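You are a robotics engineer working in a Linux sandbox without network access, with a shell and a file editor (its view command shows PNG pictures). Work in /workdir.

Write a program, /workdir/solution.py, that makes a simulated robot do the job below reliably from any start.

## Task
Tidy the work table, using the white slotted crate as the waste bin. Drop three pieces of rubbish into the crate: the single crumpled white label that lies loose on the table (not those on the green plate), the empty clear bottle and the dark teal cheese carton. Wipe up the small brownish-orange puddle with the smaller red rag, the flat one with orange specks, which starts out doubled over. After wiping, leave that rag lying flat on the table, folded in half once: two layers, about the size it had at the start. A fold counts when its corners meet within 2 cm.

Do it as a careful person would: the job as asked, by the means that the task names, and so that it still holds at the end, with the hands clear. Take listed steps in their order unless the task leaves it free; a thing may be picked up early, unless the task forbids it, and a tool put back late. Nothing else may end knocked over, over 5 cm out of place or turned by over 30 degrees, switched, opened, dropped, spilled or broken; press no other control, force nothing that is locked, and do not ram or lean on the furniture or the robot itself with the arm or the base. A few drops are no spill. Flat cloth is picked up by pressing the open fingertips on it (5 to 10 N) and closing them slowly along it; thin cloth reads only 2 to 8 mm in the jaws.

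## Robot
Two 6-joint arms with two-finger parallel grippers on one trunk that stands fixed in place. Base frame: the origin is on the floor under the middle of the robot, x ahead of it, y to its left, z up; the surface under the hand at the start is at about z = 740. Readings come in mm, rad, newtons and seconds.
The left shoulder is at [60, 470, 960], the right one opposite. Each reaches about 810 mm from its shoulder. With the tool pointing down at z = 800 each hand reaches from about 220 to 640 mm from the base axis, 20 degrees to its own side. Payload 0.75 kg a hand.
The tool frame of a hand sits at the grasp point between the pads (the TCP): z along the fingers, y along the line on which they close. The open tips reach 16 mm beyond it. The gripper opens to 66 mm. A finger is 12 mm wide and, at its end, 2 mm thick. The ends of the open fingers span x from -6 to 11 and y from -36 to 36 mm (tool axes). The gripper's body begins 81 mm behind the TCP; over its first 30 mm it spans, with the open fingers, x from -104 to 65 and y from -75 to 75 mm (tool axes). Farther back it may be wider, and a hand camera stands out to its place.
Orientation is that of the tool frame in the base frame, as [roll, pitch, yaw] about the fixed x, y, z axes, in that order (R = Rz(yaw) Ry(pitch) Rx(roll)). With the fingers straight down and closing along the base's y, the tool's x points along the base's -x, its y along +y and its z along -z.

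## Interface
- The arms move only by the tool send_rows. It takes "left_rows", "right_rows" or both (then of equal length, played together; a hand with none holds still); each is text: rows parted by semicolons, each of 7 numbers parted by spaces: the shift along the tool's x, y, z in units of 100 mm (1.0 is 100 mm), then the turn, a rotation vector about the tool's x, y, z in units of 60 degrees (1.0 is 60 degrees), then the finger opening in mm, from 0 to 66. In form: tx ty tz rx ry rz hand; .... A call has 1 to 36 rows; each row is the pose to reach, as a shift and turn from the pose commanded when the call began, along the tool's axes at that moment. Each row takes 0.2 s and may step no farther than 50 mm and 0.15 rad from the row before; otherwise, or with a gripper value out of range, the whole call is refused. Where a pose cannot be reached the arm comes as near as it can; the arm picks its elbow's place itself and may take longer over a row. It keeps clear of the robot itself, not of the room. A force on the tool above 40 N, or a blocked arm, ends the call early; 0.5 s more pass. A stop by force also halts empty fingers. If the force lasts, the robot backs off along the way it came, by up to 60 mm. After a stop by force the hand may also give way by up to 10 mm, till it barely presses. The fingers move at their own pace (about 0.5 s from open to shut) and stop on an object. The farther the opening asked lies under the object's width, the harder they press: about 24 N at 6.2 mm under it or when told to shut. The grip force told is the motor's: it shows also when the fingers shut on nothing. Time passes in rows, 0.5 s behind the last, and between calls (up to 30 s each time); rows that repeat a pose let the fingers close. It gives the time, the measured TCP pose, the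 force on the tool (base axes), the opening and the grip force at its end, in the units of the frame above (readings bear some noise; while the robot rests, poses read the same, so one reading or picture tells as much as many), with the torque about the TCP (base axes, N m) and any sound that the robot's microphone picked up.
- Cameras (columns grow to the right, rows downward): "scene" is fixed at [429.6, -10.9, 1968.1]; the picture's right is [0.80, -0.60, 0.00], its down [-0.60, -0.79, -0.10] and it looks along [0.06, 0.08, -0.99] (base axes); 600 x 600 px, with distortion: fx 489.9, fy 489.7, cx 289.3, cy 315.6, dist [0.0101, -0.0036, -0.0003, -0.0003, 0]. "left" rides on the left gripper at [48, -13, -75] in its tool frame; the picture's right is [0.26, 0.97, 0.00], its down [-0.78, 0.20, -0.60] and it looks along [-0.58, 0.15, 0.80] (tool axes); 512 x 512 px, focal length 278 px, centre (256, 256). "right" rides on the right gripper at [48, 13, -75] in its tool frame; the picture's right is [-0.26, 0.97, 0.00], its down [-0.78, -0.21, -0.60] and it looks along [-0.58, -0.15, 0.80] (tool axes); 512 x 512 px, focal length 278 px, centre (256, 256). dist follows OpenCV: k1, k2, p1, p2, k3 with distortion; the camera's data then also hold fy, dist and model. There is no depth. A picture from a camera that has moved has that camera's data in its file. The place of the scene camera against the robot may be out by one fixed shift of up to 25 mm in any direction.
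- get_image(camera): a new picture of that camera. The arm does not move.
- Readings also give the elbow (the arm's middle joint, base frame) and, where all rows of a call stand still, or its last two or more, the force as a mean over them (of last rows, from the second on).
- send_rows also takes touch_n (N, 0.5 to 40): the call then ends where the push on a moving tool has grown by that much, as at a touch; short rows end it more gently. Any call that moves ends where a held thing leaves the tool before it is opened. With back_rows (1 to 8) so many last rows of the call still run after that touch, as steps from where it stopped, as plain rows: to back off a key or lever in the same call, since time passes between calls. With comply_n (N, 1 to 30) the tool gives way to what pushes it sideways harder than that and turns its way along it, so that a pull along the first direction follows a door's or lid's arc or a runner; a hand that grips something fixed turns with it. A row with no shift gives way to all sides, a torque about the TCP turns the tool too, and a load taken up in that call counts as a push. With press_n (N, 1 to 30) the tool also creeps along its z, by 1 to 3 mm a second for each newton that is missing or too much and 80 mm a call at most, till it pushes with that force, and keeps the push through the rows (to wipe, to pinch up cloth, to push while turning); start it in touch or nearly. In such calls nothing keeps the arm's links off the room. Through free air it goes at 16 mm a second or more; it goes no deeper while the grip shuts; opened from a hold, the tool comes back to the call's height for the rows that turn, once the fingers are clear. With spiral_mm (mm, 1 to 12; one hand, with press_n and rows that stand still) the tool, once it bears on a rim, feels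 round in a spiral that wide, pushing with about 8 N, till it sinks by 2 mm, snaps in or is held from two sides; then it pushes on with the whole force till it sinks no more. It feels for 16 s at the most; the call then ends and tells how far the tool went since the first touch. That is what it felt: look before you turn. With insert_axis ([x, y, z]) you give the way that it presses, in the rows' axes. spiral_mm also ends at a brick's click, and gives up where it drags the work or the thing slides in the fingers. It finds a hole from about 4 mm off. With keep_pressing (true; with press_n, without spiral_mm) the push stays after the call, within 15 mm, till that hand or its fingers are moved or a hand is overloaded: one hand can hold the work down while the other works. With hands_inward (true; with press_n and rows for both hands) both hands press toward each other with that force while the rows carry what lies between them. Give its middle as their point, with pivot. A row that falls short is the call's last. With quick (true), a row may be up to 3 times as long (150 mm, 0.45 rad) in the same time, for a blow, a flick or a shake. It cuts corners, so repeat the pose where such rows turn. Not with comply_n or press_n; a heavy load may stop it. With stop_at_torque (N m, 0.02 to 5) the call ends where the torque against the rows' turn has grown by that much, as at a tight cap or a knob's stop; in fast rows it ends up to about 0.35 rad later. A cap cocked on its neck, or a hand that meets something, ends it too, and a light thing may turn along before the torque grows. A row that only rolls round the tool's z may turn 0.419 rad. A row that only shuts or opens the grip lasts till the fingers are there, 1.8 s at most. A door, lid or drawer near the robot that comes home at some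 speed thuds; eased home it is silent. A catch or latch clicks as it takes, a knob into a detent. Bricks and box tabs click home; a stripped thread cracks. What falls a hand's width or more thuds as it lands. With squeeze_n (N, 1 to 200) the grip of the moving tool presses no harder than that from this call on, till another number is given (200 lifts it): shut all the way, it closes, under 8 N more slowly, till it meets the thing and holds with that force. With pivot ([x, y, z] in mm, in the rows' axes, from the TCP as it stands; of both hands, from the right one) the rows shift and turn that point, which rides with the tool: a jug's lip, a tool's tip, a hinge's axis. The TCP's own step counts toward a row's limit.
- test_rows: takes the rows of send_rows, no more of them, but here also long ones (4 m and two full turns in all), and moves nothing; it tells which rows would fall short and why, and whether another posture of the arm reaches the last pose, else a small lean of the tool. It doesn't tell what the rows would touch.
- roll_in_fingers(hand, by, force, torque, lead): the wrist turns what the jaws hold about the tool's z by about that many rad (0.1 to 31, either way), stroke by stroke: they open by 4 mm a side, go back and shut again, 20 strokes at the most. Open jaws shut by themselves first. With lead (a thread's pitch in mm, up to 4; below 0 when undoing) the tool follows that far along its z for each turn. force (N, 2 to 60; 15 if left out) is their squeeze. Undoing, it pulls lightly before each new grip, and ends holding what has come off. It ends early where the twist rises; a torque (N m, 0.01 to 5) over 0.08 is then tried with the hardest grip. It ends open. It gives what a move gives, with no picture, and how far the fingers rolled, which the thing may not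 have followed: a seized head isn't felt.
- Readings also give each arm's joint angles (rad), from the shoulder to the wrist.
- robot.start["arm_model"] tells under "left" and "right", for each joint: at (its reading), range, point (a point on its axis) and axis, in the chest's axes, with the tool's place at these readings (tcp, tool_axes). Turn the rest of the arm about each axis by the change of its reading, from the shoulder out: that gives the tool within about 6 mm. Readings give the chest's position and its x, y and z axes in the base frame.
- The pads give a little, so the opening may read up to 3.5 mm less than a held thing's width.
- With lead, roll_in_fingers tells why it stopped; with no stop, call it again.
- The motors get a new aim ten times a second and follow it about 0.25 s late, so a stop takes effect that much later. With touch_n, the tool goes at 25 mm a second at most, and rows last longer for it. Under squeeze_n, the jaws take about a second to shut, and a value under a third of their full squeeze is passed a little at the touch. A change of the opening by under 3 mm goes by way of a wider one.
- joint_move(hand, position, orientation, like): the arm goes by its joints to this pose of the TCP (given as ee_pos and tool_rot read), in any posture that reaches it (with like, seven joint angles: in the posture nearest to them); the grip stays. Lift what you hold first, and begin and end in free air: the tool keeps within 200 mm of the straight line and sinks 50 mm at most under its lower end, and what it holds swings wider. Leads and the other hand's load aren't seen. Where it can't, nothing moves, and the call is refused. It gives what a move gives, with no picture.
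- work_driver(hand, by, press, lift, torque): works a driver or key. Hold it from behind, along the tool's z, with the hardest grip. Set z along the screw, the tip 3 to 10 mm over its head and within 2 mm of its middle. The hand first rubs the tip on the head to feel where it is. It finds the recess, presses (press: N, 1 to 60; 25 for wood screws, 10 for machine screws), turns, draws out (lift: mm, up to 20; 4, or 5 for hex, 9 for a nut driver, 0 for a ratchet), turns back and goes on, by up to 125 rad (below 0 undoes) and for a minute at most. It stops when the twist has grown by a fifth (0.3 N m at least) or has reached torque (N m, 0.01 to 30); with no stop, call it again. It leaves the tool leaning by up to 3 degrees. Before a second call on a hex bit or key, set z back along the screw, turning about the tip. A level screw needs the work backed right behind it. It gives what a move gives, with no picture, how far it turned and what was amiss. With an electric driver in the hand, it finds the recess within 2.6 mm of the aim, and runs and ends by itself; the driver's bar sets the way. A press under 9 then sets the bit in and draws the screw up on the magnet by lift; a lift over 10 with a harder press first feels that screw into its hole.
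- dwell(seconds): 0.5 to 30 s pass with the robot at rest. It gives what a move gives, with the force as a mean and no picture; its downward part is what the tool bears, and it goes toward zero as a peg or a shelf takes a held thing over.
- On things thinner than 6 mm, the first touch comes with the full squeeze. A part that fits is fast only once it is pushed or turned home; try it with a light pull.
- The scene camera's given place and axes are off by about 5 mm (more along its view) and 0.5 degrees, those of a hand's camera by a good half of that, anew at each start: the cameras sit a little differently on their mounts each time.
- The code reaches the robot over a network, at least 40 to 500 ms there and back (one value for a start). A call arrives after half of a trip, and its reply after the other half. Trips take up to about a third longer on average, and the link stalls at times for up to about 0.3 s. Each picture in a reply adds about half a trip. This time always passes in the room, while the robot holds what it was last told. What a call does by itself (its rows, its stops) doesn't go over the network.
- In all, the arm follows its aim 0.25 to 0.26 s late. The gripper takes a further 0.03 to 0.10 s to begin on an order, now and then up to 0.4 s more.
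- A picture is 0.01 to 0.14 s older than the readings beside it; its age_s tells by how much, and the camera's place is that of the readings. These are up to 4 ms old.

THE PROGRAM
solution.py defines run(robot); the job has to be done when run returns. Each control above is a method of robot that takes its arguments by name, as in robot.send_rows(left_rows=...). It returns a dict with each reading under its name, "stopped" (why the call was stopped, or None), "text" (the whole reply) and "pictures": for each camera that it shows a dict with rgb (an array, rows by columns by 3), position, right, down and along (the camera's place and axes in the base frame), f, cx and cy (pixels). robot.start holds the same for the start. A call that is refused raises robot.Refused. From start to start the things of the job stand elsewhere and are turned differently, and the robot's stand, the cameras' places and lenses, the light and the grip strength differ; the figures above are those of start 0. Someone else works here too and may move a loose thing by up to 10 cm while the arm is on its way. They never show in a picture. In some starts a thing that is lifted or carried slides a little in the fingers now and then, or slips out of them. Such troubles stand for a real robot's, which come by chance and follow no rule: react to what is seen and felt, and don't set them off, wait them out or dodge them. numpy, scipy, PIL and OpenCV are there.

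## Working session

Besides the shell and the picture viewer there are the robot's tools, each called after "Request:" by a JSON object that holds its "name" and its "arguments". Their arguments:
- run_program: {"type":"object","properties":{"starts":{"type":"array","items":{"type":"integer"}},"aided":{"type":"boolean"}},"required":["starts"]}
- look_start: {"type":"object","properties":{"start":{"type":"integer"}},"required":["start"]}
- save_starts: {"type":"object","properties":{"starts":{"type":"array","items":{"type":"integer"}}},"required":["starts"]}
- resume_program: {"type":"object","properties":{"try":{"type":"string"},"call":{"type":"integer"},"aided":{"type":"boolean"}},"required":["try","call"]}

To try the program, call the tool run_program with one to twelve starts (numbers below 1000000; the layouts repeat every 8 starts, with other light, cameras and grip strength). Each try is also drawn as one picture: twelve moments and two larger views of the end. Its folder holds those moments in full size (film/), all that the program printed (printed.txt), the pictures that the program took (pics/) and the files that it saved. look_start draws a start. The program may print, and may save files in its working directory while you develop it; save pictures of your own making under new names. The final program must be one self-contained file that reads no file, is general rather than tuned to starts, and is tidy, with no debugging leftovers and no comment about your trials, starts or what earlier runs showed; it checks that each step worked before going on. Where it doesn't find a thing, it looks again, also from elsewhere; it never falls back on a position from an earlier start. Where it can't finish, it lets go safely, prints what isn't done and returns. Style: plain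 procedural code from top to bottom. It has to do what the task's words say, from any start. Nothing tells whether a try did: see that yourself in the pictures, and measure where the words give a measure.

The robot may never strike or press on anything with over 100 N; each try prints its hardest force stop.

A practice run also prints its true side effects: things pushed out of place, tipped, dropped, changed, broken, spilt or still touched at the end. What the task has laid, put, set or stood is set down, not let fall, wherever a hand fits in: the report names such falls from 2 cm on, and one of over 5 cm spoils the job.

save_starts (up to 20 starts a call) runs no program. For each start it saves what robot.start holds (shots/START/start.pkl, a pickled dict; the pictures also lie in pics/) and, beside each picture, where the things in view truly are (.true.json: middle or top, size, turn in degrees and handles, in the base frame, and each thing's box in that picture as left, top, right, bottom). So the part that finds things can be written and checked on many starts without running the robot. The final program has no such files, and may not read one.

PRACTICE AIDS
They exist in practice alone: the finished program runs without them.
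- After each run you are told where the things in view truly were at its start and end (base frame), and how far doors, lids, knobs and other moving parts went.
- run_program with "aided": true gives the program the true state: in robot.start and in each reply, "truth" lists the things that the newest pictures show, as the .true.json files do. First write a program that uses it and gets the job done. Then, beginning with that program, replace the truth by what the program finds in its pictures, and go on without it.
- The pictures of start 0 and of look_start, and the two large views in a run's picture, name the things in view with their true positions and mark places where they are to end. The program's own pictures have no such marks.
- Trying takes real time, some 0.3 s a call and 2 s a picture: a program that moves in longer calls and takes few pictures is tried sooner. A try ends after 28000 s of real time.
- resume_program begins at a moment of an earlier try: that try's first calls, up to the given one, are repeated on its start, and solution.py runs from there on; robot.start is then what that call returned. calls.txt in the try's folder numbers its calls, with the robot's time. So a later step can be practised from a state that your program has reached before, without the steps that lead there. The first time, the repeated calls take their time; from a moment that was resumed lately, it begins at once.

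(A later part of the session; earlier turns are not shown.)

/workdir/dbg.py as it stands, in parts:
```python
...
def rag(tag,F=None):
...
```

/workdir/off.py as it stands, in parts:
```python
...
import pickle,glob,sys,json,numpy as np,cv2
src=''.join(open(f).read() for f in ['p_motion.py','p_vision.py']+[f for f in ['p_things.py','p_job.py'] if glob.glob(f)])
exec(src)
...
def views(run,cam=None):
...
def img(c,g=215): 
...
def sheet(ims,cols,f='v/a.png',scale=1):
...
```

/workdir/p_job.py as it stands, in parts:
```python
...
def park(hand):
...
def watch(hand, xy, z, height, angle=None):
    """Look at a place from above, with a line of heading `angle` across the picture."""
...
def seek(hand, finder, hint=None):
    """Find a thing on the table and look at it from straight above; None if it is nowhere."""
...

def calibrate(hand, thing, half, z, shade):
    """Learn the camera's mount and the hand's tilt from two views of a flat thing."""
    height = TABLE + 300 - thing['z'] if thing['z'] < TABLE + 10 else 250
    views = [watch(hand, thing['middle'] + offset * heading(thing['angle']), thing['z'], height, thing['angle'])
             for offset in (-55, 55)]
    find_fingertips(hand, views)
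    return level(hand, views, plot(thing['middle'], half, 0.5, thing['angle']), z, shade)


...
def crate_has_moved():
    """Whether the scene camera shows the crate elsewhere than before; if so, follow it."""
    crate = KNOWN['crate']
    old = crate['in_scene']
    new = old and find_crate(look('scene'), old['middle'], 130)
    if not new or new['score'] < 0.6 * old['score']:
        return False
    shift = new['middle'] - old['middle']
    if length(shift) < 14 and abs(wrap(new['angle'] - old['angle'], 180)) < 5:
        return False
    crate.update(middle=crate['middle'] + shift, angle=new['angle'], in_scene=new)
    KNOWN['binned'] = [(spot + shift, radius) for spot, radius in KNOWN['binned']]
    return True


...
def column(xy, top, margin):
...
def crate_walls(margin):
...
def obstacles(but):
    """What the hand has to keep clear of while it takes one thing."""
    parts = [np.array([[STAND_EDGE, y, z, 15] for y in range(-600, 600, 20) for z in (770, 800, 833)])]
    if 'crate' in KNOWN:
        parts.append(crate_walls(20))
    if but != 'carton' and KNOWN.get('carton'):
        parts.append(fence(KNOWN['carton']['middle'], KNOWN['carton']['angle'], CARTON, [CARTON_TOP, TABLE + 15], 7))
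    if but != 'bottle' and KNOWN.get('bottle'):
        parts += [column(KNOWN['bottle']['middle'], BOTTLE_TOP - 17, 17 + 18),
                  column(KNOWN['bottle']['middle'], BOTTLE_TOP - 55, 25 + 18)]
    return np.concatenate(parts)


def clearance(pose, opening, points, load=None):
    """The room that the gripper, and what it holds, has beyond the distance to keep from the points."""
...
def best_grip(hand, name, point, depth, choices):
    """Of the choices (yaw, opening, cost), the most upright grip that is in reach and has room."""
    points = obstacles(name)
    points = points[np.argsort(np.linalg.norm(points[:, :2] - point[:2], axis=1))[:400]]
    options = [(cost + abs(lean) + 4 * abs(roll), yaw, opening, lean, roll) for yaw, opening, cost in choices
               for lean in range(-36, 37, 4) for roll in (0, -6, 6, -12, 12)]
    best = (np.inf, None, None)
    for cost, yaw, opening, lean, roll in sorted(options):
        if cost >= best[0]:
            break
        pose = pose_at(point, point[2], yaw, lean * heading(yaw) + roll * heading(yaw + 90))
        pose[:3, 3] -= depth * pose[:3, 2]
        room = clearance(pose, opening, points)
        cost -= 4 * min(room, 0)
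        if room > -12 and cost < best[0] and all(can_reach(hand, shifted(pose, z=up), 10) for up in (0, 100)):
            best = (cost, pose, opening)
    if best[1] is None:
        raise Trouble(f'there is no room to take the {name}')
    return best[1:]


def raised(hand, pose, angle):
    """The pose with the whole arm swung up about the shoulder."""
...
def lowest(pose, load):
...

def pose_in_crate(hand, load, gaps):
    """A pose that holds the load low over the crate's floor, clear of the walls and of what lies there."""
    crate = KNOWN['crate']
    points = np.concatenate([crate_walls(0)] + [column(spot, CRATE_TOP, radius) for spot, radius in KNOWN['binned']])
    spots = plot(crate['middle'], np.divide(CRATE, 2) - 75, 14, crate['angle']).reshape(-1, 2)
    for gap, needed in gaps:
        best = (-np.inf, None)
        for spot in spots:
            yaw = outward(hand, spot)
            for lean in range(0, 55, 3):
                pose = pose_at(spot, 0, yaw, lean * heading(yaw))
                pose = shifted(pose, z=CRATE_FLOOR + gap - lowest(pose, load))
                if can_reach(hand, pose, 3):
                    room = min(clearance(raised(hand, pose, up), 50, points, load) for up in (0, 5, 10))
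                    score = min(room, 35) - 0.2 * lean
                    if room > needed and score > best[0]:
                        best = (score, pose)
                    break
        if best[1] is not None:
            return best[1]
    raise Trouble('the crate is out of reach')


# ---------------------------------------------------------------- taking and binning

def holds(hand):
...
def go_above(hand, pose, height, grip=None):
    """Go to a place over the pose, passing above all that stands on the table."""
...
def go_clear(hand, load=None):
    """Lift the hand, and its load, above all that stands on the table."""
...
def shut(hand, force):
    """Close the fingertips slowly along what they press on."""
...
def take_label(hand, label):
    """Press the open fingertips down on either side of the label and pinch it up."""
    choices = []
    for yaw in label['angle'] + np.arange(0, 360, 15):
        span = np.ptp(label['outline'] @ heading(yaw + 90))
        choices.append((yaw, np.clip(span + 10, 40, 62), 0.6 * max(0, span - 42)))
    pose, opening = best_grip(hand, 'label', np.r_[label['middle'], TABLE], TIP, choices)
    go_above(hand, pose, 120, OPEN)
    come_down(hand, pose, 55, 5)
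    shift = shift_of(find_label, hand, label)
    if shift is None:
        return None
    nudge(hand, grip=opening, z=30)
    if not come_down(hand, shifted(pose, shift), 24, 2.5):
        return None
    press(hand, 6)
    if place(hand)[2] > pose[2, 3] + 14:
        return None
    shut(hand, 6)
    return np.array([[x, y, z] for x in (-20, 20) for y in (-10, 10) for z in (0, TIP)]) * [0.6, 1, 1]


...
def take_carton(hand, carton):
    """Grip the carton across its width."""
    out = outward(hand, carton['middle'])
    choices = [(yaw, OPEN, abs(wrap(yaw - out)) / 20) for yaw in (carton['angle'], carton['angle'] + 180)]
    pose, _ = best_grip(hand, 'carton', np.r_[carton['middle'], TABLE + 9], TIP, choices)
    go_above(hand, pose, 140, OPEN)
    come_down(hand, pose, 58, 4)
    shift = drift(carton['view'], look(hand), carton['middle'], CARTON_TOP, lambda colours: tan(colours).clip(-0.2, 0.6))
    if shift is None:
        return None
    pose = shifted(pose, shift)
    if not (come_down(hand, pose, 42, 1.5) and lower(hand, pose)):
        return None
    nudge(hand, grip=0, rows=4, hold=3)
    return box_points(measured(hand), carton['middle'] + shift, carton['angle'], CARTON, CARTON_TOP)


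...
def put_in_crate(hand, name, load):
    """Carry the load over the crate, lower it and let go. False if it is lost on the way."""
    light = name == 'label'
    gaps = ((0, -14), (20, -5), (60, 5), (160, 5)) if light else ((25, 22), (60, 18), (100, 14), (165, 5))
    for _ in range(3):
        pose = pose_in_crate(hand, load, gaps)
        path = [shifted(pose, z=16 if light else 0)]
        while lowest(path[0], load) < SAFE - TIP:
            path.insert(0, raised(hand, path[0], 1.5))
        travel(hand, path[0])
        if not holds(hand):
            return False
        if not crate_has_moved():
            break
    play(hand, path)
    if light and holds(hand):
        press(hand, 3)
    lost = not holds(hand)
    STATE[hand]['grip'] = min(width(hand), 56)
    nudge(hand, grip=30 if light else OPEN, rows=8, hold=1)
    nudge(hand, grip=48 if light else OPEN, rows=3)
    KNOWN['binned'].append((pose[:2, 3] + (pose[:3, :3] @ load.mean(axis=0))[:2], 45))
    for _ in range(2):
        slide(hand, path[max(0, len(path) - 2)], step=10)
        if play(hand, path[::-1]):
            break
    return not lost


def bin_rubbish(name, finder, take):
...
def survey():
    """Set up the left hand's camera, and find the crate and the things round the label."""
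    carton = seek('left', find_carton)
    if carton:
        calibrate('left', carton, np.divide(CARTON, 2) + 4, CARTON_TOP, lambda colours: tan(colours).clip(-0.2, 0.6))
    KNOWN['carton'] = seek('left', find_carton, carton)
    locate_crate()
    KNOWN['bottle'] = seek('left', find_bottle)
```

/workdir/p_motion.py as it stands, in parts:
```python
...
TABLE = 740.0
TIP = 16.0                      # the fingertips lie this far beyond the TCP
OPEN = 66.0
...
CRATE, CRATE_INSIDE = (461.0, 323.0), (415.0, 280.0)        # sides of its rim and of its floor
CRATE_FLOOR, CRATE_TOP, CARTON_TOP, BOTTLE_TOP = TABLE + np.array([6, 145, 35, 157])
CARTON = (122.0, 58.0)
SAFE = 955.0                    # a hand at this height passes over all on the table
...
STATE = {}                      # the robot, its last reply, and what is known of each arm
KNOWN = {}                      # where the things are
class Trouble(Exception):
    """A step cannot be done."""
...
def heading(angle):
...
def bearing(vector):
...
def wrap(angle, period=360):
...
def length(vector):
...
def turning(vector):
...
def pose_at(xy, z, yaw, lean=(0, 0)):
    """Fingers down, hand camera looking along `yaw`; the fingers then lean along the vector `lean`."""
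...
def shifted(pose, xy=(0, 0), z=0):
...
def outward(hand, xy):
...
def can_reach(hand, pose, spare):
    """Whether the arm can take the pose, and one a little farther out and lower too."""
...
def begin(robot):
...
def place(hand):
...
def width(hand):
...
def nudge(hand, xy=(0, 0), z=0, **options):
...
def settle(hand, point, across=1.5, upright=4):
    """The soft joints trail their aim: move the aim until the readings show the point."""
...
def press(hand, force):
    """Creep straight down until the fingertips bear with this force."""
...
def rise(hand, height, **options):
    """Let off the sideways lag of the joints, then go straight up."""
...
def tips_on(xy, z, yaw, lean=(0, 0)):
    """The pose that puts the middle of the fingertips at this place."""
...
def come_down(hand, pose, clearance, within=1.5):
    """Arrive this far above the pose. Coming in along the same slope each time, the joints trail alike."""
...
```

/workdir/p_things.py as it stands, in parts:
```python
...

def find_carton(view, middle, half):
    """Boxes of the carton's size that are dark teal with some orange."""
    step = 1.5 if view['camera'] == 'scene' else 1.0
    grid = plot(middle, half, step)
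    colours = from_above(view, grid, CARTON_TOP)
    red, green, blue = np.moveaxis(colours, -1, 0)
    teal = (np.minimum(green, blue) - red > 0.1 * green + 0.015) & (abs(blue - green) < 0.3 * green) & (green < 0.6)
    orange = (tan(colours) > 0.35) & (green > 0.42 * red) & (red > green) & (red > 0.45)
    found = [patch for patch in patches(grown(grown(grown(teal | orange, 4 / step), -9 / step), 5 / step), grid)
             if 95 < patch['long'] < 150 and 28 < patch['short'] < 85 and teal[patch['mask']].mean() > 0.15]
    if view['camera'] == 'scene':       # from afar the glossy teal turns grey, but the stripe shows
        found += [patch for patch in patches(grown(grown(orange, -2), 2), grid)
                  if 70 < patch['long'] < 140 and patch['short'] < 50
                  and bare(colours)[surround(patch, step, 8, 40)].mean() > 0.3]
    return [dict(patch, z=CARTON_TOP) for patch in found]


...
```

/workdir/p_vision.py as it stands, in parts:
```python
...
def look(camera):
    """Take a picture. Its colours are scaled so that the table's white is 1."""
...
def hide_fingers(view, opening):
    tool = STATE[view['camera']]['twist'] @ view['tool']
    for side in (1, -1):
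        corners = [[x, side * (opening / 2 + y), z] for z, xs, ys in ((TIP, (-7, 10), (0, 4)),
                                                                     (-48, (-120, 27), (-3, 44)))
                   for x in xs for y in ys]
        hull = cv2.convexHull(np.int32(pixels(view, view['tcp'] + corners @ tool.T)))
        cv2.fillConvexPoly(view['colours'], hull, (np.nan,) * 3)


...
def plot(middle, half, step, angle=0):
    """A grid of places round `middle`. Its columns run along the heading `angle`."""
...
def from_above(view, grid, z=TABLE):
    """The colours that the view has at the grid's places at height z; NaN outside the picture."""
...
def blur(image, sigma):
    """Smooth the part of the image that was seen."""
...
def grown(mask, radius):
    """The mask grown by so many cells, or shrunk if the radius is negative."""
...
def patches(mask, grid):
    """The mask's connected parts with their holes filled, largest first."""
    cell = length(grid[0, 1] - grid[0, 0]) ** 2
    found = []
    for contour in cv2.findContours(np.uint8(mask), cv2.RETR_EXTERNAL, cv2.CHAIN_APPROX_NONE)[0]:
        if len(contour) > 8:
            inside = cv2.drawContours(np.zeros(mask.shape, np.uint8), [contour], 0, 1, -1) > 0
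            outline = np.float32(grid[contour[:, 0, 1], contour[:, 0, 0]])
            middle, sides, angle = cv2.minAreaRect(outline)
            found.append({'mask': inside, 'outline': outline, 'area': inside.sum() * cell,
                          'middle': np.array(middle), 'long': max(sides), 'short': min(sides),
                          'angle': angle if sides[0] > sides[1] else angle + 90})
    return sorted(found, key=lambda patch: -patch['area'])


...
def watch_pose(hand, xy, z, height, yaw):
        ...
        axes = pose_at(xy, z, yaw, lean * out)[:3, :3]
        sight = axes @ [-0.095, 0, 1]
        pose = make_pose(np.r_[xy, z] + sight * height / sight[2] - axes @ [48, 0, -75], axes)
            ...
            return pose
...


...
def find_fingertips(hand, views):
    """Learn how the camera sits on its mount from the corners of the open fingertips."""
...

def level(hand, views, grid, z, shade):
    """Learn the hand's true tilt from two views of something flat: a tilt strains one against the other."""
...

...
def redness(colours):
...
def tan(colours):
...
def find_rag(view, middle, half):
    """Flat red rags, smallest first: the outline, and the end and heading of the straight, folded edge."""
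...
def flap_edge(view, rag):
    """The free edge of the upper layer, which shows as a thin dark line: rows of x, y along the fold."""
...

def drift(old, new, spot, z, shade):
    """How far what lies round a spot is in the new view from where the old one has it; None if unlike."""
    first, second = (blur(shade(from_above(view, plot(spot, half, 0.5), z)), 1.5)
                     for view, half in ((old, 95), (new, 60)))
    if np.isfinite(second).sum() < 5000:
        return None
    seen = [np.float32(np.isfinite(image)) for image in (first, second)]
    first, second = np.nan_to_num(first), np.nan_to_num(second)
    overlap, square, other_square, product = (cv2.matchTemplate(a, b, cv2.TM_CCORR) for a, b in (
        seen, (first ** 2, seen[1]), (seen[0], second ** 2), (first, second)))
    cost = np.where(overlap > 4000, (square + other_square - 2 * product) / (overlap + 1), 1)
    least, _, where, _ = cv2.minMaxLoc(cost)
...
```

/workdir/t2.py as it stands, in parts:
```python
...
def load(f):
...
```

```bash
cd /workdir; cat > p_rag.py <<'E'


# ---------------------------------------------------------------- wiping and folding

def cloth_shade(colours):
    return redness(colours).clip(0.25, 1) - 0.25


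def specks(colours):
    share = colours[..., 1] / (colours[..., 0] + 0.05)
    cloth = grown(grown(grown(redness(colours) > 0.4, 9), -9), -3)
    return blur(np.where(cloth, (share - np.median(share[cloth]) - 0.04).clip(0, 0.15), 0) if cloth.any() else cloth, 2.5)


def silhouette(colours):
    return blur(grown(grown(redness(colours) > 0.4, 9), -9), 2)


def in_rag(rag, points):
    """Places as distances along the fold and from it."""
    return (points - rag['origin']) @ np.array([rag['along'], rag['across']]).T


def fold_marks(rag):
    """Corners of the lower and the upper layer, and the place on the upper one's edge to pull it by."""
    edge = flap_edge(rag['view'], rag)
    outline, traced = in_rag(rag, rag['outline']), in_rag(rag, edge)
    share = traced[:, 0] / rag['long']
    near, far, handle = share < 0.18, share > 0.8, abs(share - PULL_SHARE) < 0.04
    if not (near.any() and far.any() and handle.any()):
        raise Trouble('the upper layer of the rag does not show')
    return {'under': rag['outline'][[np.argmax(outline @ [-1, 1]), np.argmax(outline @ [1, 1])]],
            'over': np.array([edge[near][np.argmax(traced[near] @ [-0.3, 1])], edge[far][np.argmax(traced[far] @ [1, 1])]]),
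            'handle': edge[handle].mean(axis=0), 'heading': rag['angle'], 'edge': traced}


def follow(rag, marks, view, spot, guess, upper):
    """Where a piece of one layer round `spot` is in a later view, how far it has turned, and how well it fits."""
    feature, radius = (specks, 52) if upper else (silhouette, 125)
    grid = plot(guess, radius + 45, 0.75, rag['angle'])
    image = feature(from_above(view, grid, rag['z']))
    best = (-1, guess, 0)
    for turn in range(-24, 25, 3) if upper else np.arange(-12, 12.1, 1.5):
        piece = plot(spot, radius, 0.75, rag['angle'] - turn)
        along, across = np.moveaxis(in_rag(rag, piece), -1, 0)
        over_edge = across - np.interp(along, *marks['edge'].T)
        mask = (over_edge < 3) & (across > 8) if upper else (over_edge > -12)
        mask = np.float32(mask & (np.linalg.norm(piece - spot, axis=-1) < radius))
        fit = cv2.matchTemplate(image, feature(from_above(rag['view'], piece, rag['z'])), cv2.TM_CCOEFF_NORMED, mask=mask)
        _, score, _, (column, row) = cv2.minMaxLoc(np.nan_to_num(fit, posinf=0, neginf=0).clip(-1, 1))
        if score > best[0]:
            best = (score, guess + (0.75 * column - 45) * rag['along'] - (0.75 * row - 45) * rag['across'], turn)
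    return best


def marks_now(rag, marks, view, shift):
    """The marks of the fold, followed into a later view."""
    middle = marks['under'].mean(axis=0)
    score, place_now, turn = follow(rag, marks, view, middle, middle + shift, False)
    rotation = turning([0, 0, turn])[:2, :2]
    carried = [place_now + rotation @ (spot - middle) for spot in (*marks['under'], *marks['over'], marks['handle'])]
    found = [follow(rag, marks, view, spot, guess + 10 * rag['across'], True)
             for spot, guess in zip((*marks['over'], marks['handle']), carried[2:])]
    return {'under': np.array(carried[:2]), 'over': np.array([found[0][1], found[1][1]]), 'handle': found[2][1],
            'heading': marks['heading'] + found[2][2], 'scores': [score] + [each[0] for each in found]}
E
sed -i 's/^CARTON = /PULL_SHARE = 0.58               # how far along the fold the upper layer is pinched\nCARTON = /' p_motion.py
sed -i "s/\['p_things.py','p_job.py'\]/['p_things.py','p_job.py','p_rag.py']/" off.py
cat > t1.py <<'E'
from off import *
import time
for run in ('019_start5','019_start0','019_start3'):
    V=[(i,v,T) for i,v,T in views('runs/'+run,'right')]
    find_fingertips('right',[V[1][1],V[2][1]]); r=find_rag(V[2][1],[380,0],250)[0]
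    g=plot(r['origin']+107*r['along']+45*r['across'],[135,68],.5,r['angle']); print(level('right',[V[1][1],V[2][1]],g,743,cloth_shade))
    W=[x for x in V if x[1]['tcp'][2]>900 and x[0]>15]
    r=dict(find_rag(W[0][1],[330,-180],250)[0],view=W[0][1]); m=fold_marks(r); F=np.array([r['along'],r['across']]).T
    tg=lambda T:(lambda c:(c[[1,2]]-c[[0,3]])@F)(np.array(T['small rag']['own_corners'])[:,:2]).ravel()
    print('before',((m['over']-m['under'])@F).ravel(),'true',tg(W[0][2]),'marks',in_rag(r,m['under']).ravel(),in_rag(r,m['over']).ravel(),in_rag(r,m['handle']),round(r['long']))
    t=time.time(); n=marks_now(r,m,W[1][1],np.zeros(2)); print('after ',((n['over']-n['under'])@F).ravel(),'true',tg(W[1][2]),np.round(n['scores'],2).tolist(),in_rag(r,n['handle']),n['heading']-m['heading'],round(time.time()-t,1))
E
python t1.py
```

```text
True
before [ 25.5  -4.2  17.5 -31. ] true [ 21.1  -9.9  12.2 -31.3] marks [  8.   56.2 184.5  90.5] [ 33.5  52.  202.   59.5] [122.   43.8] 210
after  [13.7 -0.4 -5.7  9.2] true [10.5 -7.  -9.   8.7] [0.99, 0.94, 0.99, 0.92] [110.   64.9] -15.0 1.9
True
before [ 25.9  -4.4  16.2 -28.6] true [ 20.4  -8.8  12.  -31.4] marks [  8.6  56.4 184.3  89.1] [ 34.5  52.  200.5  60.5] [121.5  43.8] 210
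after  [28.3  4.  -4.1 13.4] true [21.5 -5.  -1.7  8.8] [0.99, 0.79, 1.0, 0.71] [108.  65.] -18.0 1.5
True
before [ 24.4  -4.2  18.9 -30.8] true [ 20.5  -9.5  12.9 -30.4] marks [  8.1  56.2 183.1  92.3] [ 32.5  52.  202.   61.5] [122.8  43.4] 212
after  [ 27.5  10.9  41.5 -51. ] true [23.8  6.1  4.7 -2. ] [1.0, 0.97, 0.81, 0.65] [116.   63.1] -12.0 1.5
```

```bash
cd /workdir; python - <<'E'
s=open('p_rag.py').read()
a=s.index("    return {'under': rag['outline']"); b=s.index("def follow")
s=s[:a]+'''    under = [outline[np.argmax(outline @ way)] - way for way in ([-1, 0.8], [1, 0.8])]
    over = [part[np.argmax(part @ way)] - [0, 2] for part, way in ((traced[near], [-0.6, 1]), (traced[far], [1, 1]))]
    under, over = (rag['origin'] + corners @ np.array([rag['along'], rag['across']]) for corners in (under, over))
    slope = np.clip(wrap(bearing(edge[handle][-1] - edge[handle][0]) - rag['angle']), -20, 20)
    return {'under': under, 'over': over, 'handle': edge[handle].mean(axis=0), 'heading': rag['angle'] + slope,
            'edge': traced}


'''+s[b:]
s+='''

def land(hand, view, spot, pose, opening, force, within):
    """Press the fingertips on the rag, checking from close by that they are at the spot."""
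    go_above(hand, pose, 65, opening)
    come_down(hand, pose, 24, 4)
    shift = drift(view, look(hand), spot, TABLE + 3, cloth_shade)
    for _ in range(3):
        if shift is None or length(shift) > 32:
            break
        come_down(hand, shifted(pose, shift), 18)
        press(hand, force)
        now = drift(view, look(hand), spot, TABLE + 3, cloth_shade)
        if now is None:
            break
        miss = pose[:2, 3] + now - place(hand)[:2]
        if length(miss) < within:
            return True
        shift = shift + miss
        rise(hand, 25, step=10)
    go_clear(hand)
    return False


def still_wet(hand, puddle):
    """What is left of the puddle; None if the table is clean there."""
    view = watch(hand, puddle['middle'], TABLE, 290)
    grid = plot(puddle['middle'], puddle['long'] / 2 + 30, 0.75)
    colours = blur(from_above(view, grid), 1)
    table = np.isfinite(colours[..., 0]) & ~grown(redness(colours) > 0.25, 8)
    wet = grown(grown(table & (tan(colours) > np.percentile(tan(colours)[table], 30) + 0.07), -2), 2)
    return dict(puddle, middle=grid[wet].mean(axis=0)) if wet.sum() * 0.75 ** 2 > 40 else None


def wipe_puddle():
    """Press on the rag and draw it flat, broadside on, right over the puddle."""
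    hand = 'right'
    rag = seek(hand, find_rag)
    if rag is None:
        raise Trouble('the small rag was not found')
    calibrate(hand, rag, (rag['long'] / 2 + 28, rag['short'] / 2 + 20), TABLE + 3, cloth_shade)
    puddle = seek(hand, find_puddle)
    if puddle is None:
        raise Trouble('the puddle was not found')
    for _ in range(5):
        rag = KNOWN['rag'] = seek(hand, find_rag, rag)
        if rag is None:
            raise Trouble('the small rag was not found')
        centre = rag['centre']
        broadside = bearing(puddle['middle'] - centre) - wrap(bearing(puddle['middle'] - centre) - rag['angle'] + 90, 180)
        way = heading(broadside + np.clip(wrap(bearing(puddle['middle'] - centre) - broadside) * 0.75, -30, 30))
        offsets = rag['outline'] - centre
        lane = offsets[abs(offsets @ heading(bearing(way) + 90)) < 20] @ way
        spot = centre + min(36, lane.max() - 20) * way
        stroke = way * ((puddle['middle'] - centre) @ way - lane.min() + puddle['long'] / 2)
        yaw = outward(hand, spot) + wrap(rag['angle'] + 90 - outward(hand, spot), 180)
        pose, opening = best_grip(hand, 'rag', np.r_[spot, TABLE], TIP, [(yaw, 24, 0)])
        if not land(hand, rag['view'], spot, pose, opening, 4, 6):
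            continue
        goal = place(hand)[:2] + stroke
        for _ in range(3):
            if nudge(hand, goal - place(hand)[:2], step=10, press_n=4):
                break
            press(hand, 4)
        go_clear(hand)
        rag = KNOWN['rag'] = dict(rag, middle=rag['middle'] + stroke)
        puddle = still_wet(hand, puddle)
        if puddle is None:
            return
    raise Trouble('some of the puddle is left')


def pull_upper_layer(hand, view, marks, pull):
    """Pinch the free edge of the upper layer alone and draw it along just over the lower one."""
    outwards = heading(marks['heading'] - 90)
    yaw = outward(hand, marks['handle']) + wrap(marks['heading'] - outward(hand, marks['handle']), 180)
    pose = tips_on(marks['handle'] - 0.5 * outwards, TABLE, yaw, 2 * outwards)
    if not can_reach(hand, pose, 10):
        pose, _ = best_grip(hand, 'rag', np.r_[marks['handle'], TABLE], TIP, [(yaw, 21, 0)])
    if not land(hand, view, marks['handle'], pose, 21, 3, 3.5):
        return
    shut(hand, 3)
    if holds(hand):
        start = place(hand) + [0, 0, 9]
        rise(hand, 1, step=5)
        settle(hand, start, 3, 3)
        for share in (0.4, 0.8, 1):
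            point = start + np.r_[share * pull, 0]
            nudge(hand, (point - place(hand))[:2], (point - place(hand))[2], step=4)
            settle(hand, point, 2, 3)
    nudge(hand, grip=21, rows=5)
    go_clear(hand)


def fold_rag():
    """Bring the corners of the upper layer onto those of the lower one."""
    hand = 'right'
    rag = latest = seek(hand, find_rag, KNOWN.get('rag'))
    if rag is None:
        raise Trouble('the small rag was not found')
    marks = now = fold_marks(rag)
    for _ in range(4):
        gaps = now['over'] - now['under']
        print('gaps', in_rag(rag, gaps + rag['origin']).ravel(), now.get('scores'))
        if np.linalg.norm(gaps, axis=1).max() < 17.5:
            return
        if length(gaps.mean(axis=0)) < 4:
            break
        pull_upper_layer(hand, latest['view'], now, -gaps.mean(axis=0))
        latest = seek(hand, find_rag, latest)
        if latest is None:
            raise Trouble('the small rag was not found again')
        now = marks_now(rag, marks, latest['view'], latest['centre'] - rag['centre'])
    raise Trouble('the corners of the rag are %.0f and %.0f mm apart' % tuple(np.linalg.norm(gaps, axis=1)))


# ---------------------------------------------------------------- the job

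def let_go(hand):
    """Put down what the hand holds, and take the hand out of the way."""
    if holds(hand) and STATE[hand]['grip'] < 1:
        press(hand, 3)
    nudge(hand, grip=OPEN, rows=6)
    go_clear(hand)
    park(hand)


def run(robot):
    begin(robot)
    steps = (('getting ready', 'left', lambda: (park('right'), survey())),
             ('binning the label', 'left', lambda: bin_rubbish('label', find_label, take_label)),
             ('binning the bottle', 'left', lambda: bin_rubbish('bottle', find_bottle, take_bottle)),
             ('binning the carton', 'left', lambda: bin_rubbish('carton', find_carton, take_carton)),
             ('parking', 'left', lambda: park('left')),
             ('wiping up the puddle', 'right', wipe_puddle),
             ('folding the rag', 'right', fold_rag),
             ('parking', 'right', lambda: park('right')))
    for what, hand, step in steps:
        try:
            step()
        except (Trouble, robot.Refused) as trouble:
            print(f'Not done: {what}: {trouble}')
            let_go(hand)
'''
open('p_rag.py','w').write(s)
s=open('p_vision.py').read()
s=s.replace("'middle': np.array(middle), 'long'","'middle': np.array(middle), 'centre': grid[inside].mean(axis=0),\n                          'long'")
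open('p_vision.py','w').write(s)

s=open('p_job.py').read()
s=s.replace('''    points = obstacles(name)
    points = points[np.argsort(np.linalg.norm(points[:, :2] - point[:2], axis=1))[:400]]
''','''    others = [points[np.linalg.norm(points[:, :2] - point[:2], axis=1) < 260] for points in obstacles(name)]
''')
s=s.replace('''        room = clearance(pose, opening, points)
        cost -= 4 * min(room, 0)
        if room > -12 and cost''','''        short = [0] + [max(0, -clearance(pose, opening, points)) for points in others if len(points)]
        cost += 4 * sum(short)
        if max(short) < 12 and cost''')
s=s.replace('''        parts += [column(KNOWN['bottle']['middle'], BOTTLE_TOP - 17, 17 + 18),
                  column(KNOWN['bottle']['middle'], BOTTLE_TOP - 55, 25 + 18)]
    return np.concatenate(parts)''','''        parts.append(np.r_[column(KNOWN['bottle']['middle'], BOTTLE_TOP - 17, 17 + 18),
                           column(KNOWN['bottle']['middle'], BOTTLE_TOP - 55, 25 + 18)])
    return parts''')
s=s.replace("np.clip(span + 10, 40, 62)","np.clip(span + 6, 40, 62)")
a=s.index("def pose_in_crate"); b=s.index("# ---------------------------------------------------------------- taking")
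s=s[:a]+'''def pose_in_crate(hand, load, drops):
    """A pose that holds the load low over the crate's floor, clear of the walls and of what lies there.

    Each of the drops is a height over the floor, the least room for it, and its cost.
    """
    crate = KNOWN['crate']
    points = np.concatenate([crate_walls(0)] + [column(spot, top - 30, 30) for spot, top in KNOWN['binned']])
    best = (-np.inf, None)
    for spot in plot(crate['middle'], np.divide(CRATE, 2) - 75, 16, crate['angle']).reshape(-1, 2):
        yaw = outward(hand, spot)
        leaning = [(lean, pose_at(spot, 0, yaw, lean * heading(yaw))) for lean in range(0, 55, 3)]
        for height, needed, cost in drops:
            poses = ((lean, shifted(pose, z=CRATE_FLOOR + height - lowest(pose, load))) for lean, pose in leaning)
            lean, pose = next((option for option in poses if can_reach(hand, option[1], 3)), (0, None))
            if pose is not None:
                room = min(clearance(raised(hand, pose, up), 50, points, load) for up in (0, 5, 10))
                apart = sum(min(length(below(pose, load) - other), 130) for other, _ in KNOWN['binned'])
                score = min(room, 30) + 0.35 * (apart - lean) - cost
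                if room > needed and score > best[0]:
                    best = (score, pose)
    if best[1] is None:
        raise Trouble('the crate is out of reach')
    return best[1]


'''+s[b:]
s=s.replace('''def pose_in_crate''','''def below(pose, load):
    return (pose[:3, 3] + pose[:3, :3] @ load.mean(axis=0))[:2]


def pose_in_crate''')
s=s.replace('''    gaps = ((0, -14), (20, -5), (60, 5), (160, 5)) if light else ((25, 22), (60, 18), (100, 14), (165, 5))
''','''    drops = (((0, -14, 0), (20, -5, 30), (160, 5, 90)) if light else
             ((25, 20, 0), (60, 18, 4), (100, 14, 9), (165, 8, 17)))
''').replace("pose_in_crate(hand, load, gaps)","pose_in_crate(hand, load, drops)")
s=s.replace("    KNOWN['binned'].append((pose[:2, 3] + (pose[:3, :3] @ load.mean(axis=0))[:2], 45))","    KNOWN['binned'].append((below(pose, load), BOTTLE_TOP + 6 if name == 'bottle' else CARTON_TOP + 10))")
s=s.replace("[(spot + shift, radius) for spot, radius in","[(spot + shift, top) for spot, top in")
s=s.replace("    return np.array([[x, y, z] for x in (-20, 20) for y in (-10, 10) for z in (0, TIP)]) * [0.6, 1, 1]","    return np.array([[x, y, z] for x in (-12, 12) for y in (-10, 10) for z in (0, TIP)])")
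open('p_job.py','w').write(s)
E
cat > dbg.py <<'E'


import pickle, time as _t
np.set_printoptions(suppress=True,precision=1,linewidth=200)
LOG=[]; TR={}; NOTE=[]
class Spy:
    def __init__(s,r): s.r=r; s.start=r.start; s.Refused=r.Refused; s.note(r.start,'start',{})
    def note(s,r,n,k):
        TR.update({t['name']:t for t in r.get('truth',[])})
        LOG.append(dict(r,call=n,args=k,arms={h:{q:np.copy(STATE[h][q]) for q in('aim','twist','mount','lag')} for h in('left','right') if h in STATE and 'aim' in STATE[h]}))
        if r.get('stopped') or 'out of reach' in r.get('text',''): NOTE.append('  ! %d %s'%(len(LOG)-1,str(r.get('stopped') or 'out of reach')[:90]))
    def __getattr__(s,n):
        def f(**k):
            r=getattr(s.r,n)(**k); s.note(r,n,k); return r
        return f
def _brief(x):
    if isinstance(x,dict): return '{%s}'%' '.join('%s=%s'%(k,np.round(x[k],1)) for k in('middle','long','short','angle') if k in x)
    if isinstance(x,np.ndarray): return ('P%s z%s'%(x[:3,3].round(),(x[:3,2]*100).round()) if x.shape==(4,4) else str(x.round(1)) if x.size<5 else 'arr')
    if isinstance(x,tuple): return ' '.join(map(_brief,x))
    return getattr(x,'__name__',str(x))[:20]
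def _true(n):
    t=TR.get(n); return '' if t is None else str(np.array(t['centre']).astype(int))
def _gaps():
    t=TR.get('small rag')
    if not t: return ''
    C=np.array(t['own_corners']); u=heading(bearing(C[3]-C[0])+11); F=np.array([u,[u[1],-u[0]]]).T
    return 'TRUE %s = %s top %d open %s'%(((C[[1,2]]-C[[0,3]])[:,:2]@F).ravel().round(),np.linalg.norm(C[[1,2]]-C[[0,3]],axis=1).round(),t['top_z'],t['lies_open'])
def _trace(name,extra=lambda a:''):
    f=globals()[name]
    def g(*a,**k):
        r=f(*a,**k); NOTE.append('%d t%.0f %s(%s) -> %s %s'%(len(LOG)-1,STATE['reply']['t'],name,' '.join(_brief(x) for x in a[:2] if not isinstance(x,(dict,np.ndarray))),_brief(r),extra(a))); return r
    g.__name__=name; globals()[name]=g
_N={'find_label':'crumpled label','find_bottle':'empty bottle','find_carton':'cheese carton','find_rag':'small rag','label':'crumpled label','bottle':'empty bottle','carton':'cheese carton'}
_trace('seek',lambda a:_true(_N.get(a[1].__name__)))
_trace('calibrate',lambda a:'%s %s'%(Rotation.from_matrix(STATE[a[0]]['twist']).as_rotvec(degrees=True),STATE[a[0]]['mount']))
_trace('locate_crate',lambda a:_brief(KNOWN['crate'])+_true('slotted crate'))
for _n in('best_grip','shift_of','drift','pose_in_crate','crate_has_moved','land','still_wet'): _trace(_n)
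for _n in('take_label','take_bottle','take_carton','lower','shut'): _trace(_n,lambda a:'at %s w %s'%(place(a[0]),width(a[0])))
_trace('put_in_crate',lambda a:_true(_N[a[1]]))
for _n in('fold_marks','marks_now','pull_upper_layer'): _trace(_n,lambda a:_gaps())
_run=run
def run(robot):
    try: _run(Spy(robot))
    finally:
        pickle.dump(LOG,open('log.pkl','wb')); open('note.txt','w').write('\n'.join(NOTE)+'\n'); print(_gaps(),'calls',len(LOG),'cpu',int(_t.process_time()))
E
cat > mk.sh <<'E'
# ./mk.sh [extra files] -> solution.py
cd /workdir; cat p_motion.py p_vision.py p_things.py p_job.py p_rag.py "$@" > solution.py; python -m pyflakes solution.py 2>/dev/null; python -c "import ast;ast.parse(open('solution.py').read())"
E
chmod +x mk.sh; ./mk.sh dbg.py; cat > t1.py <<'E'
from off import *
import time
for run in ('019_start5','019_start0','019_start3'):
    V=[(i,v,T) for i,v,T in views('runs/'+run,'right')]
    find_fingertips('right',[V[1][1],V[2][1]]); r=find_rag(V[2][1],[380,0],250)[0]
    print(level('right',[V[1][1],V[2][1]],plot(r['middle'],(r['long']/2+28,r['short']/2+20),.5,r['angle']),743,cloth_shade),Rotation.from_matrix(STATE['right']['twist']).as_rotvec(degrees=True))
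    W=[x for x in V if x[1]['tcp'][2]>900 and x[0]>15]
    r=dict(find_rag(W[0][1],[330,-180],250)[0],view=W[0][1]); m=fold_marks(r); F=np.array([r['along'],r['across']]).T
    tg=lambda T:(lambda c:(c[[1,2]]-c[[0,3]])@F)(np.array(T['small rag']['own_corners'])[:,:2]).ravel()
    print('before',((m['over']-m['under'])@F).ravel(),'true',tg(W[0][2]),in_rag(r,r['centre']),m['heading']-r['angle'])
    r0=find_rag(V[3][1],[380,0],250)[0]
    print([drift(V[3][1],V[k][1],r0['centre']+36*r0['across'],743,cloth_shade) for k in(4,5)],[drift(W[0][1],V[k][1],V[k][1]['tcp'][:2],743,cloth_shade) for k in(7,8)])
E
python t1.py; head -1 runs/019_start[503]/printed.txt
```

```text
True [-1.6 -0.6 -0. ]
before [ -7.  -18.8  18.5 -32.1] true [ 21.1  -9.9  12.2 -31.3] [112.   40.9] -10.619664896961979
[array([6.5, 1.5]), array([9.5, 4. ])] [array([8., 0.]), array([8. , 1.5])]
True [-1.5 -0.5 -0. ]
before [ -7.1 -20.1  17.2 -29.3] true [ 20.4  -8.8  12.  -31.4] [111.6  40.6] -10.619663270948081
[array([ 5. , -1.5]), array([-17.5,  35. ])] [array([10., -2.]), array([11.5,  0. ])]
True [-2.7 -2.3 -0. ]
before [ 22.4  -6.   17.9 -30.3] true [ 20.5  -9.5  12.9 -30.4] [112.7  40.9] -6.911218768622518
[array([1.5, 2. ]), array([4.5, 4. ])] [array([ 4., -5.]), array([ 4.5, -4. ])]
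==> runs/019_start0/printed.txt <==
True [-0.6 -0.7 -0. ] [-3.6  2.6 -0.6]

==> runs/019_start3/printed.txt <==
True [-1.9 -2.4 -0. ] [-5.  -1.6  3.2]

==> runs/019_start5/printed.txt <==
True [-0.7 -0.8 -0. ] [-6.4  2.5  2.4]
```

```bash
cd /workdir; python - <<'E'
s=open('p_rag.py').read()
s=s.replace("near, far, handle = share < 0.18,","near, far, handle = abs(share - 0.13) < 0.06,").replace("[-0.6, 1]","[-0.42, 1]")
s=s.replace("""    calibrate(hand, rag, (rag['long'] / 2 + 28, rag['short'] / 2 + 20), TABLE + 3, cloth_shade)
""","""    grid = plot(rag['middle'], (rag['long'] / 2 + 28, rag['short'] / 2 + 20), 0.5, rag['angle'])
    calibrate(hand, rag, grid, TABLE + 3.5 - 0.015 * in_rag(rag, grid)[..., 1], cloth_shade)    # thicker at the fold
""")
open('p_rag.py','w').write(s)
s=open('p_job.py').read()
s=s.replace("def calibrate(hand, thing, half, z, shade):","def calibrate(hand, thing, grid, z, shade):").replace("level(hand, views, plot(thing['middle'], half, 0.5, thing['angle']), z, shade)","level(hand, views, grid, z, shade)")
s=s.replace("        calibrate('left', carton, np.divide(CARTON, 2) + 4, CARTON_TOP, lambda colours: tan(colours).clip(-0.2, 0.6))","        grid = plot(carton['middle'], np.divide(CARTON, 2) + 4, 0.5, carton['angle'])\n        calibrate('left', carton, grid, CARTON_TOP, print_shade)")
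s=s.replace("lambda colours: tan(colours).clip(-0.2, 0.6))","print_shade)")
open('p_job.py','w').write(s)
s=open('p_things.py').read()
s=s.replace("def find_carton","def print_shade(colours):\n    return tan(colours).clip(-0.2, 0.6)\n\n\ndef find_carton")
open('p_things.py','w').write(s)
E
cat > t1.py <<'E'
from off import *
ims=[]
for run in ('019_start0','019_start3'):
    V=[(i,v,T) for i,v,T in views('runs/'+run,'right')]
    find_fingertips('right',[V[1][1],V[2][1]]); r0=find_rag(V[3][1],[380,0],250)[0]; sp=r0['centre']+36*r0['across']
    for k in (3,4,5):
        C=from_above(V[k][1],plot(sp,95,1.),743); ims+=[img(C),img(cloth_shade(C)+.2,255)]
sheet(ims,6)
E
python t1.py
```

```text
(no output)
```

View /workdir/v/a.png

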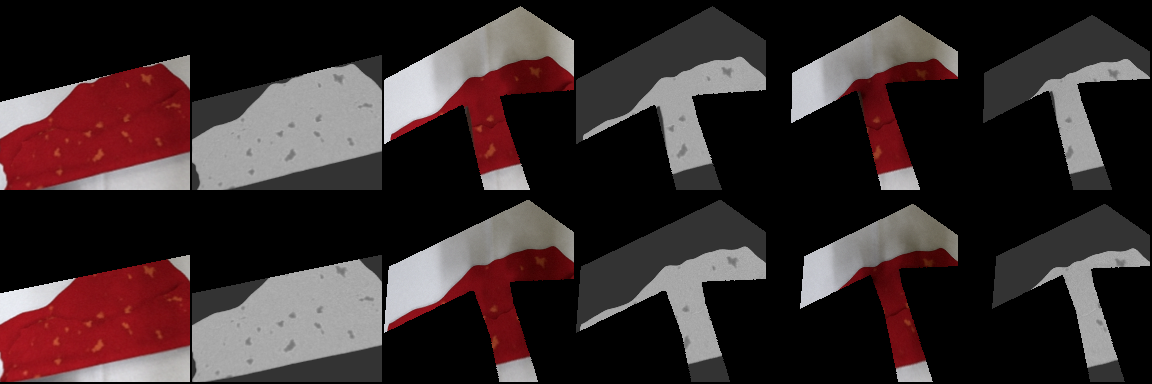

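```bash
cd /workdir; python - <<'E'
s=open('p_vision.py').read()
a=s.index("def drift")
s=s[:a]+'''def drift(old, new, spot, z, shade):
    """How far what lies round a spot is in the new view from where the old one has it; None if unlike."""
    around, near = (blur(shade(from_above(view, plot(spot, half, 0.5), z)), 1.5)
                    for view, half in ((old, 95), (new, 60)))
    seen = grown(np.isfinite(near), -3)
    if seen.sum() < 5000:
        return None
    cost = cv2.matchTemplate(np.nan_to_num(around), np.nan_to_num(near), cv2.TM_SQDIFF, mask=np.float32(seen))
    least, _, where, _ = cv2.minMaxLoc(cost / seen.sum())
    return 35 - 0.5 * np.array(where) if least < 0.3 * near[seen].var() else None
'''
s=s.replace("sight = axes @ [-0.095, 0, 1]","sight = axes @ [-0.135, 0, 1]")
s=s.replace("((TIP, (-7, 10), (0, 4)),","((TIP, (-7, 10), (-1, 4)),").replace("(-48, (-120, 27), (-3, 44)))","(-48, (-120, 27), (-4, 44)))")
open('p_vision.py','w').write(s)
E
cat > t1.py <<'E'
from off import *
for run in ('019_start5','019_start0','019_start3'):
    V=[(i,v,T) for i,v,T in views('runs/'+run,'right')]
    find_fingertips('right',[V[1][1],V[2][1]]); r=find_rag(V[2][1],[380,0],250)[0]; g=plot(r['middle'],(r['long']/2+28,r['short']/2+20),.5,r['angle'])
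    level('right',[V[1][1],V[2][1]],g,743.5-.015*in_rag(r,g)[...,1],cloth_shade)
    V=[(i,v,T) for i,v,T in V]
    for i,v,T in V:
        v['colours']=v['whole'].copy(); hide_fingers(v,{13:{'5':12}.get(run[-1],30)}.get(i,66 if v['tcp'][2]>900 else 21 if i>22 else {'5':12}.get(run[-1],30)))
    W=[x for x in V if x[1]['tcp'][2]>900 and x[0]>15]
    r=dict(find_rag(W[0][1],[330,-180],250)[0],view=W[0][1]); m=fold_marks(r); F=np.array([r['along'],r['across']]).T
    r0=find_rag(V[3][1],[380,0],250)[0]
    print(((m['over']-m['under'])@F).ravel(),[drift(V[3][1],V[k][1],r0['centre']+36*r0['across'],743,cloth_shade) for k in(4,5)],[drift(W[0][1],V[k][1],V[k][1]['tcp'][:2],743,cloth_shade) for k in(7,8)])
E
python t1.py; ./mk.sh dbg.py
```

```text
[ 24.2  -5.   18.7 -31.7] [array([10.5, -6.5]), array([ 33.5, -10. ])] [array([ 7.5, -2.5]), array([ 7.5, -1.5])]
[ 23.3  -5.5  18.  -30.2] [array([ 4.5, -5. ]), array([ 7., -3.])] [array([10. , -4.5]), array([11.5, -3. ])]
[ 23.4  -5.2  15.6 -28.2] [array([ 8., -8.]), array([11., -6.])] [array([ 3.5, -7.5]), array([ 3.5, -6.5])]
```

Request:
{"name": "run_program", "arguments": {"starts": [1,8], "aided": true}}

```text
start 1: the program ran to its end; ended at 455 s after 266 calls; force stops 0; side effects: none; picture: runs/020_start1/film.png
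truly, at the start (base frame, mm): crumpled label middle [360.0, 250.0, 742.0], its own corners [[342.0, 270.0, 740.0], [338.0, 234.0, 742.0], [378.0, 230.0, 742.0], [382.0, 266.0, 740.0]], 100% lying open; slotted crate middle [785.0, 295.0, 812.0], turned -91.0 degrees; empty bottle middle [426.0, 203.0, 817.0], turned -29.0 degrees; cheese carton middle [320.0, 150.0, 757.0], turned -90.0 degrees; small rag middle [380.0, 30.0, 742.0], its own corners [[278.0, 26.0, 740.0], [300.0, 30.0, 743.0], [465.0, -14.0, 744.0], [446.0, -42.0, 740.0]], 69% lying open; white work table top [588.0, -33.0, 740.0], turned -90.0 degrees; bottle cap middle [426.0, 203.0, 888.0], turned -29.0 degrees; paper label middle [526.0, -125.0, 750.0], its own corners [[505.0, -142.0, 756.0], [510.0, -102.0, 756.0], [548.0, -107.0, 746.0], [543.0, -147.0, 745.0]], 100% lying open; glue cap middle [461.0, -221.0, 753.0], turned -56.0 degrees; paper label middle [542.0, -91.0, 751.0], its own corners [[557.0, -115.0, 745.0], [565.0, -76.0, 748.0], [528.0, -69.0, 762.0], [518.0, -107.0, 753.0]], 100% lying open; paper label middle [540.0, -101.0, 751.0], its own corners [[516.0, -91.0, 761.0], [552.0, -76.0, 752.0], [566.0, -112.0, 746.0], [528.0, -127.0, 749.0]], 100% lying open; paper label middle [537.0, -156.0, 748.0], its own corners [[516.0, -138.0, 753.0], [520.0, -178.0, 753.0], [559.0, -173.0, 746.0], [554.0, -134.0, 743.0]], 100% lying open; paper label middle [565.0, -113.0, 745.0], its own corners [[575.0, -139.0, 744.0], [591.0, -102.0, 744.0], [554.0, -87.0, 749.0], [539.0, -124.0, 748.0]], 100% lying open; paper label middle [581.0, -65.0, 750.0], its own corners [[608.0, -57.0, 750.0], [573.0, -39.0, 759.0], [554.0, -73.0, 751.0], [589.0, -91.0, 743.0]], 100% lying open; paper label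 middle [545.0, -168.0, 748.0], its own corners [[521.0, -154.0, 751.0], [531.0, -192.0, 753.0], [569.0, -183.0, 746.0], [559.0, -144.0, 745.0]], 100% lying open; paper label middle [554.0, -143.0, 745.0], its own corners [[566.0, -169.0, 744.0], [529.0, -155.0, 750.0], [543.0, -117.0, 746.0], [580.0, -132.0, 743.0]], 100% lying open
truly, at the end (base frame, mm): crumpled label middle [360.0, 250.0, 742.0], its own corners [[342.0, 270.0, 740.0], [338.0, 234.0, 742.0], [378.0, 230.0, 742.0], [382.0, 266.0, 740.0]], 100% lying open; slotted crate middle [785.0, 295.0, 812.0], turned -91.0 degrees; empty bottle middle [649.0, 320.0, 822.0], turned -8.0 degrees; cheese carton middle [667.0, 198.0, 762.0], turned 8.0 degrees; small rag middle [328.0, -181.0, 746.0], its own corners [[236.0, -169.0, 740.0], [259.0, -173.0, 744.0], [373.0, -247.0, 741.0], [397.0, -249.0, 743.0]], 53% lying open; white work table top [588.0, -33.0, 740.0], turned -90.0 degrees; large rag middle [320.0, -470.0, 751.0], its own corners [[279.0, -373.0, 740.0], [336.0, -566.0, 740.0], [389.0, -545.0, 740.0], [337.0, -370.0, 740.0]], 43% lying open; paper strip middle [551.0, -381.0, 740.0], its own corners [[562.0, -374.0, 741.0], [522.0, -384.0, 740.0], [524.0, -390.0, 740.0], [578.0, -381.0, 741.0]], 100% lying open; bottle cap middle [649.0, 320.0, 893.0], turned -8.0 degrees; glue cap middle [461.0, -221.0, 753.0], turned -56.0 degrees
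Not done: binning the label: the label could not be carried to the crate
gaps [ 23.8  -4.9  18.5 -30.6] None
gaps [ 26.9   0.5 -17.4 -50.9] [0.9976189732551575, 0.9661522507667542, 0.7971103191375732, 0.6128408908843994]
gaps [28.3  5.8 -1.7 -0.4] [0.9981384873390198, 0.8004288077354431, 0.9898341298103333, 0.5235165953636169]
gaps [27.5  4.3 -2.5  1.1] [0.9977681040763855, 0.8922017812728882, 0.9936221837997437, 0.5858771800994873]
Not done: folding the rag: the corners of the rag are 28 and 3 mm apart
TRUE [ 23.  -2. -24.   4.] = [24. 24.] top 767 open 0.53 calls 267 cpu 21

start 8: the program ran to its end; ended at 469 s after 276 calls; force stops 0; side effects: none; picture: runs/020_start8/film.png
truly, at the start (base frame, mm): crumpled label middle [360.0, 200.0, 742.0], its own corners [[342.0, 220.0, 740.0], [338.0, 183.0, 742.0], [378.0, 180.0, 742.0], [382.0, 216.0, 740.0]], 100% lying open; slotted crate middle [785.0, 331.0, 812.0], turned -6.0 degrees; empty bottle middle [432.0, 248.0, 817.0], turned -44.0 degrees; cheese carton middle [320.0, 100.0, 757.0], turned -90.0 degrees; small rag middle [380.0, -20.0, 742.0], its own corners [[278.0, -24.0, 740.0], [300.0, -20.0, 743.0], [465.0, -64.0, 744.0], [446.0, -92.0, 740.0]], 69% lying open; white work table top [587.0, -84.0, 740.0], turned -90.0 degrees; bottle cap middle [432.0, 248.0, 888.0], turned -44.0 degrees; paper label middle [542.0, -142.0, 751.0], its own corners [[557.0, -165.0, 745.0], [565.0, -126.0, 748.0], [528.0, -120.0, 762.0], [518.0, -157.0, 753.0]], 100% lying open; paper label middle [526.0, -175.0, 750.0], its own corners [[505.0, -192.0, 756.0], [510.0, -153.0, 756.0], [548.0, -157.0, 746.0], [543.0, -197.0, 745.0]], 100% lying open; paper label middle [540.0, -152.0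, 751.0], its own corners [[516.0, -141.0, 761.0], [552.0, -126.0, 752.0], [566.0, -163.0, 746.0], [528.0, -177.0, 749.0]], 100% lying open; glue cap middle [461.0, -271.0, 753.0], turned -57.0 degrees; paper label middle [537.0, -206.0, 748.0], its own corners [[516.0, -188.0, 753.0], [520.0, -228.0, 753.0], [559.0, -224.0, 746.0], [554.0, -184.0, 743.0]], 100% lying open; paper label middle [581.0, -115.0, 750.0], its own corners [[608.0, -107.0, 750.0], [573.0, -89.0, 759.0], [554.0, -123.0, 751.0], [589.0, -141.0, 743.0]], 100% lying open; bottle cap middle [690.0, -64.0, 888.0], turned -94.0 degrees; paper label middle [565.0, -163.0, 745.0], its own corners [[575.0, -189.0, 744.0], [591.0, -152.0, 744.0], [554.0, -137.0, 749.0], [539.0, -174.0, 748.0]], 100% lying open; paper label middle [585.0, -125.0, 749.0], its own corners [[605.0, -106.0, 751.0], [604.0, -145.0, 744.0], [564.0, -144.0, 746.0], [566.0, -105.0, 754.0]], 100% lying open
truly, at the end (base frame, mm): crumpled label middle [718.0, 387.0, 751.0], its own corners [[732.0, 372.0, 745.0], [738.0, 386.0, 756.0], [711.0, 410.0, 749.0], [694.0, 379.0, 745.0]], 74% lying open; slotted crate middle [774.0, 332.0, 812.0], turned -5.0 degrees; empty bottle middle [717.0, 215.0, 769.0], turned -106.0 degrees; cheese carton middle [861.0, 437.0, 762.0], turned -3.0 degrees; small rag middle [338.0, -227.0, 746.0], its own corners [[250.0, -195.0, 740.0], [274.0, -201.0, 744.0], [391.0, -289.0, 742.0], [391.0, -308.0, 742.0]], 53% lying open; white work table top [587.0, -84.0, 740.0], turned -90.0 degrees; large rag middle [320.0, -520.0, 751.0], its own corners [[279.0, -423.0, 740.0], [336.0, -616.0, 740.0], [389.0, -596.0, 740.0], [337.0, -421.0, 740.0]], 43% lying open; paper strip middle [551.0, -431.0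, 740.0], its own corners [[562.0, -424.0, 741.0], [522.0, -434.0, 740.0], [524.0, -441.0, 740.0], [578.0, -431.0, 741.0]], 100% lying open; glue cap middle [461.0, -271.0, 753.0], turned -57.0 degrees
gaps [ 22.3  -6.2  19.  -30.7] None
gaps [ 25.5  -3.1  34.8 -27.7] [0.9993123412132263, 0.9609903693199158, 0.7927833795547485, 0.5529047846794128]
gaps [25.2 -0.8 -4.1 -4.5] [0.9991774559020996, 0.9583014845848083, 0.8241140246391296, 0.5663578510284424]
gaps [25.4 -1.2  1.  -6.3] [0.9917160272598267, 0.9614673852920532, 0.9017937183380127, 0.5728427767753601]
Not done: folding the rag: the corners of the rag are 25 and 6 mm apart
TRUE [ 24.  -6.  -9. -17.] = [25. 19.] top 777 open 0.53 calls 277 cpu 25
```

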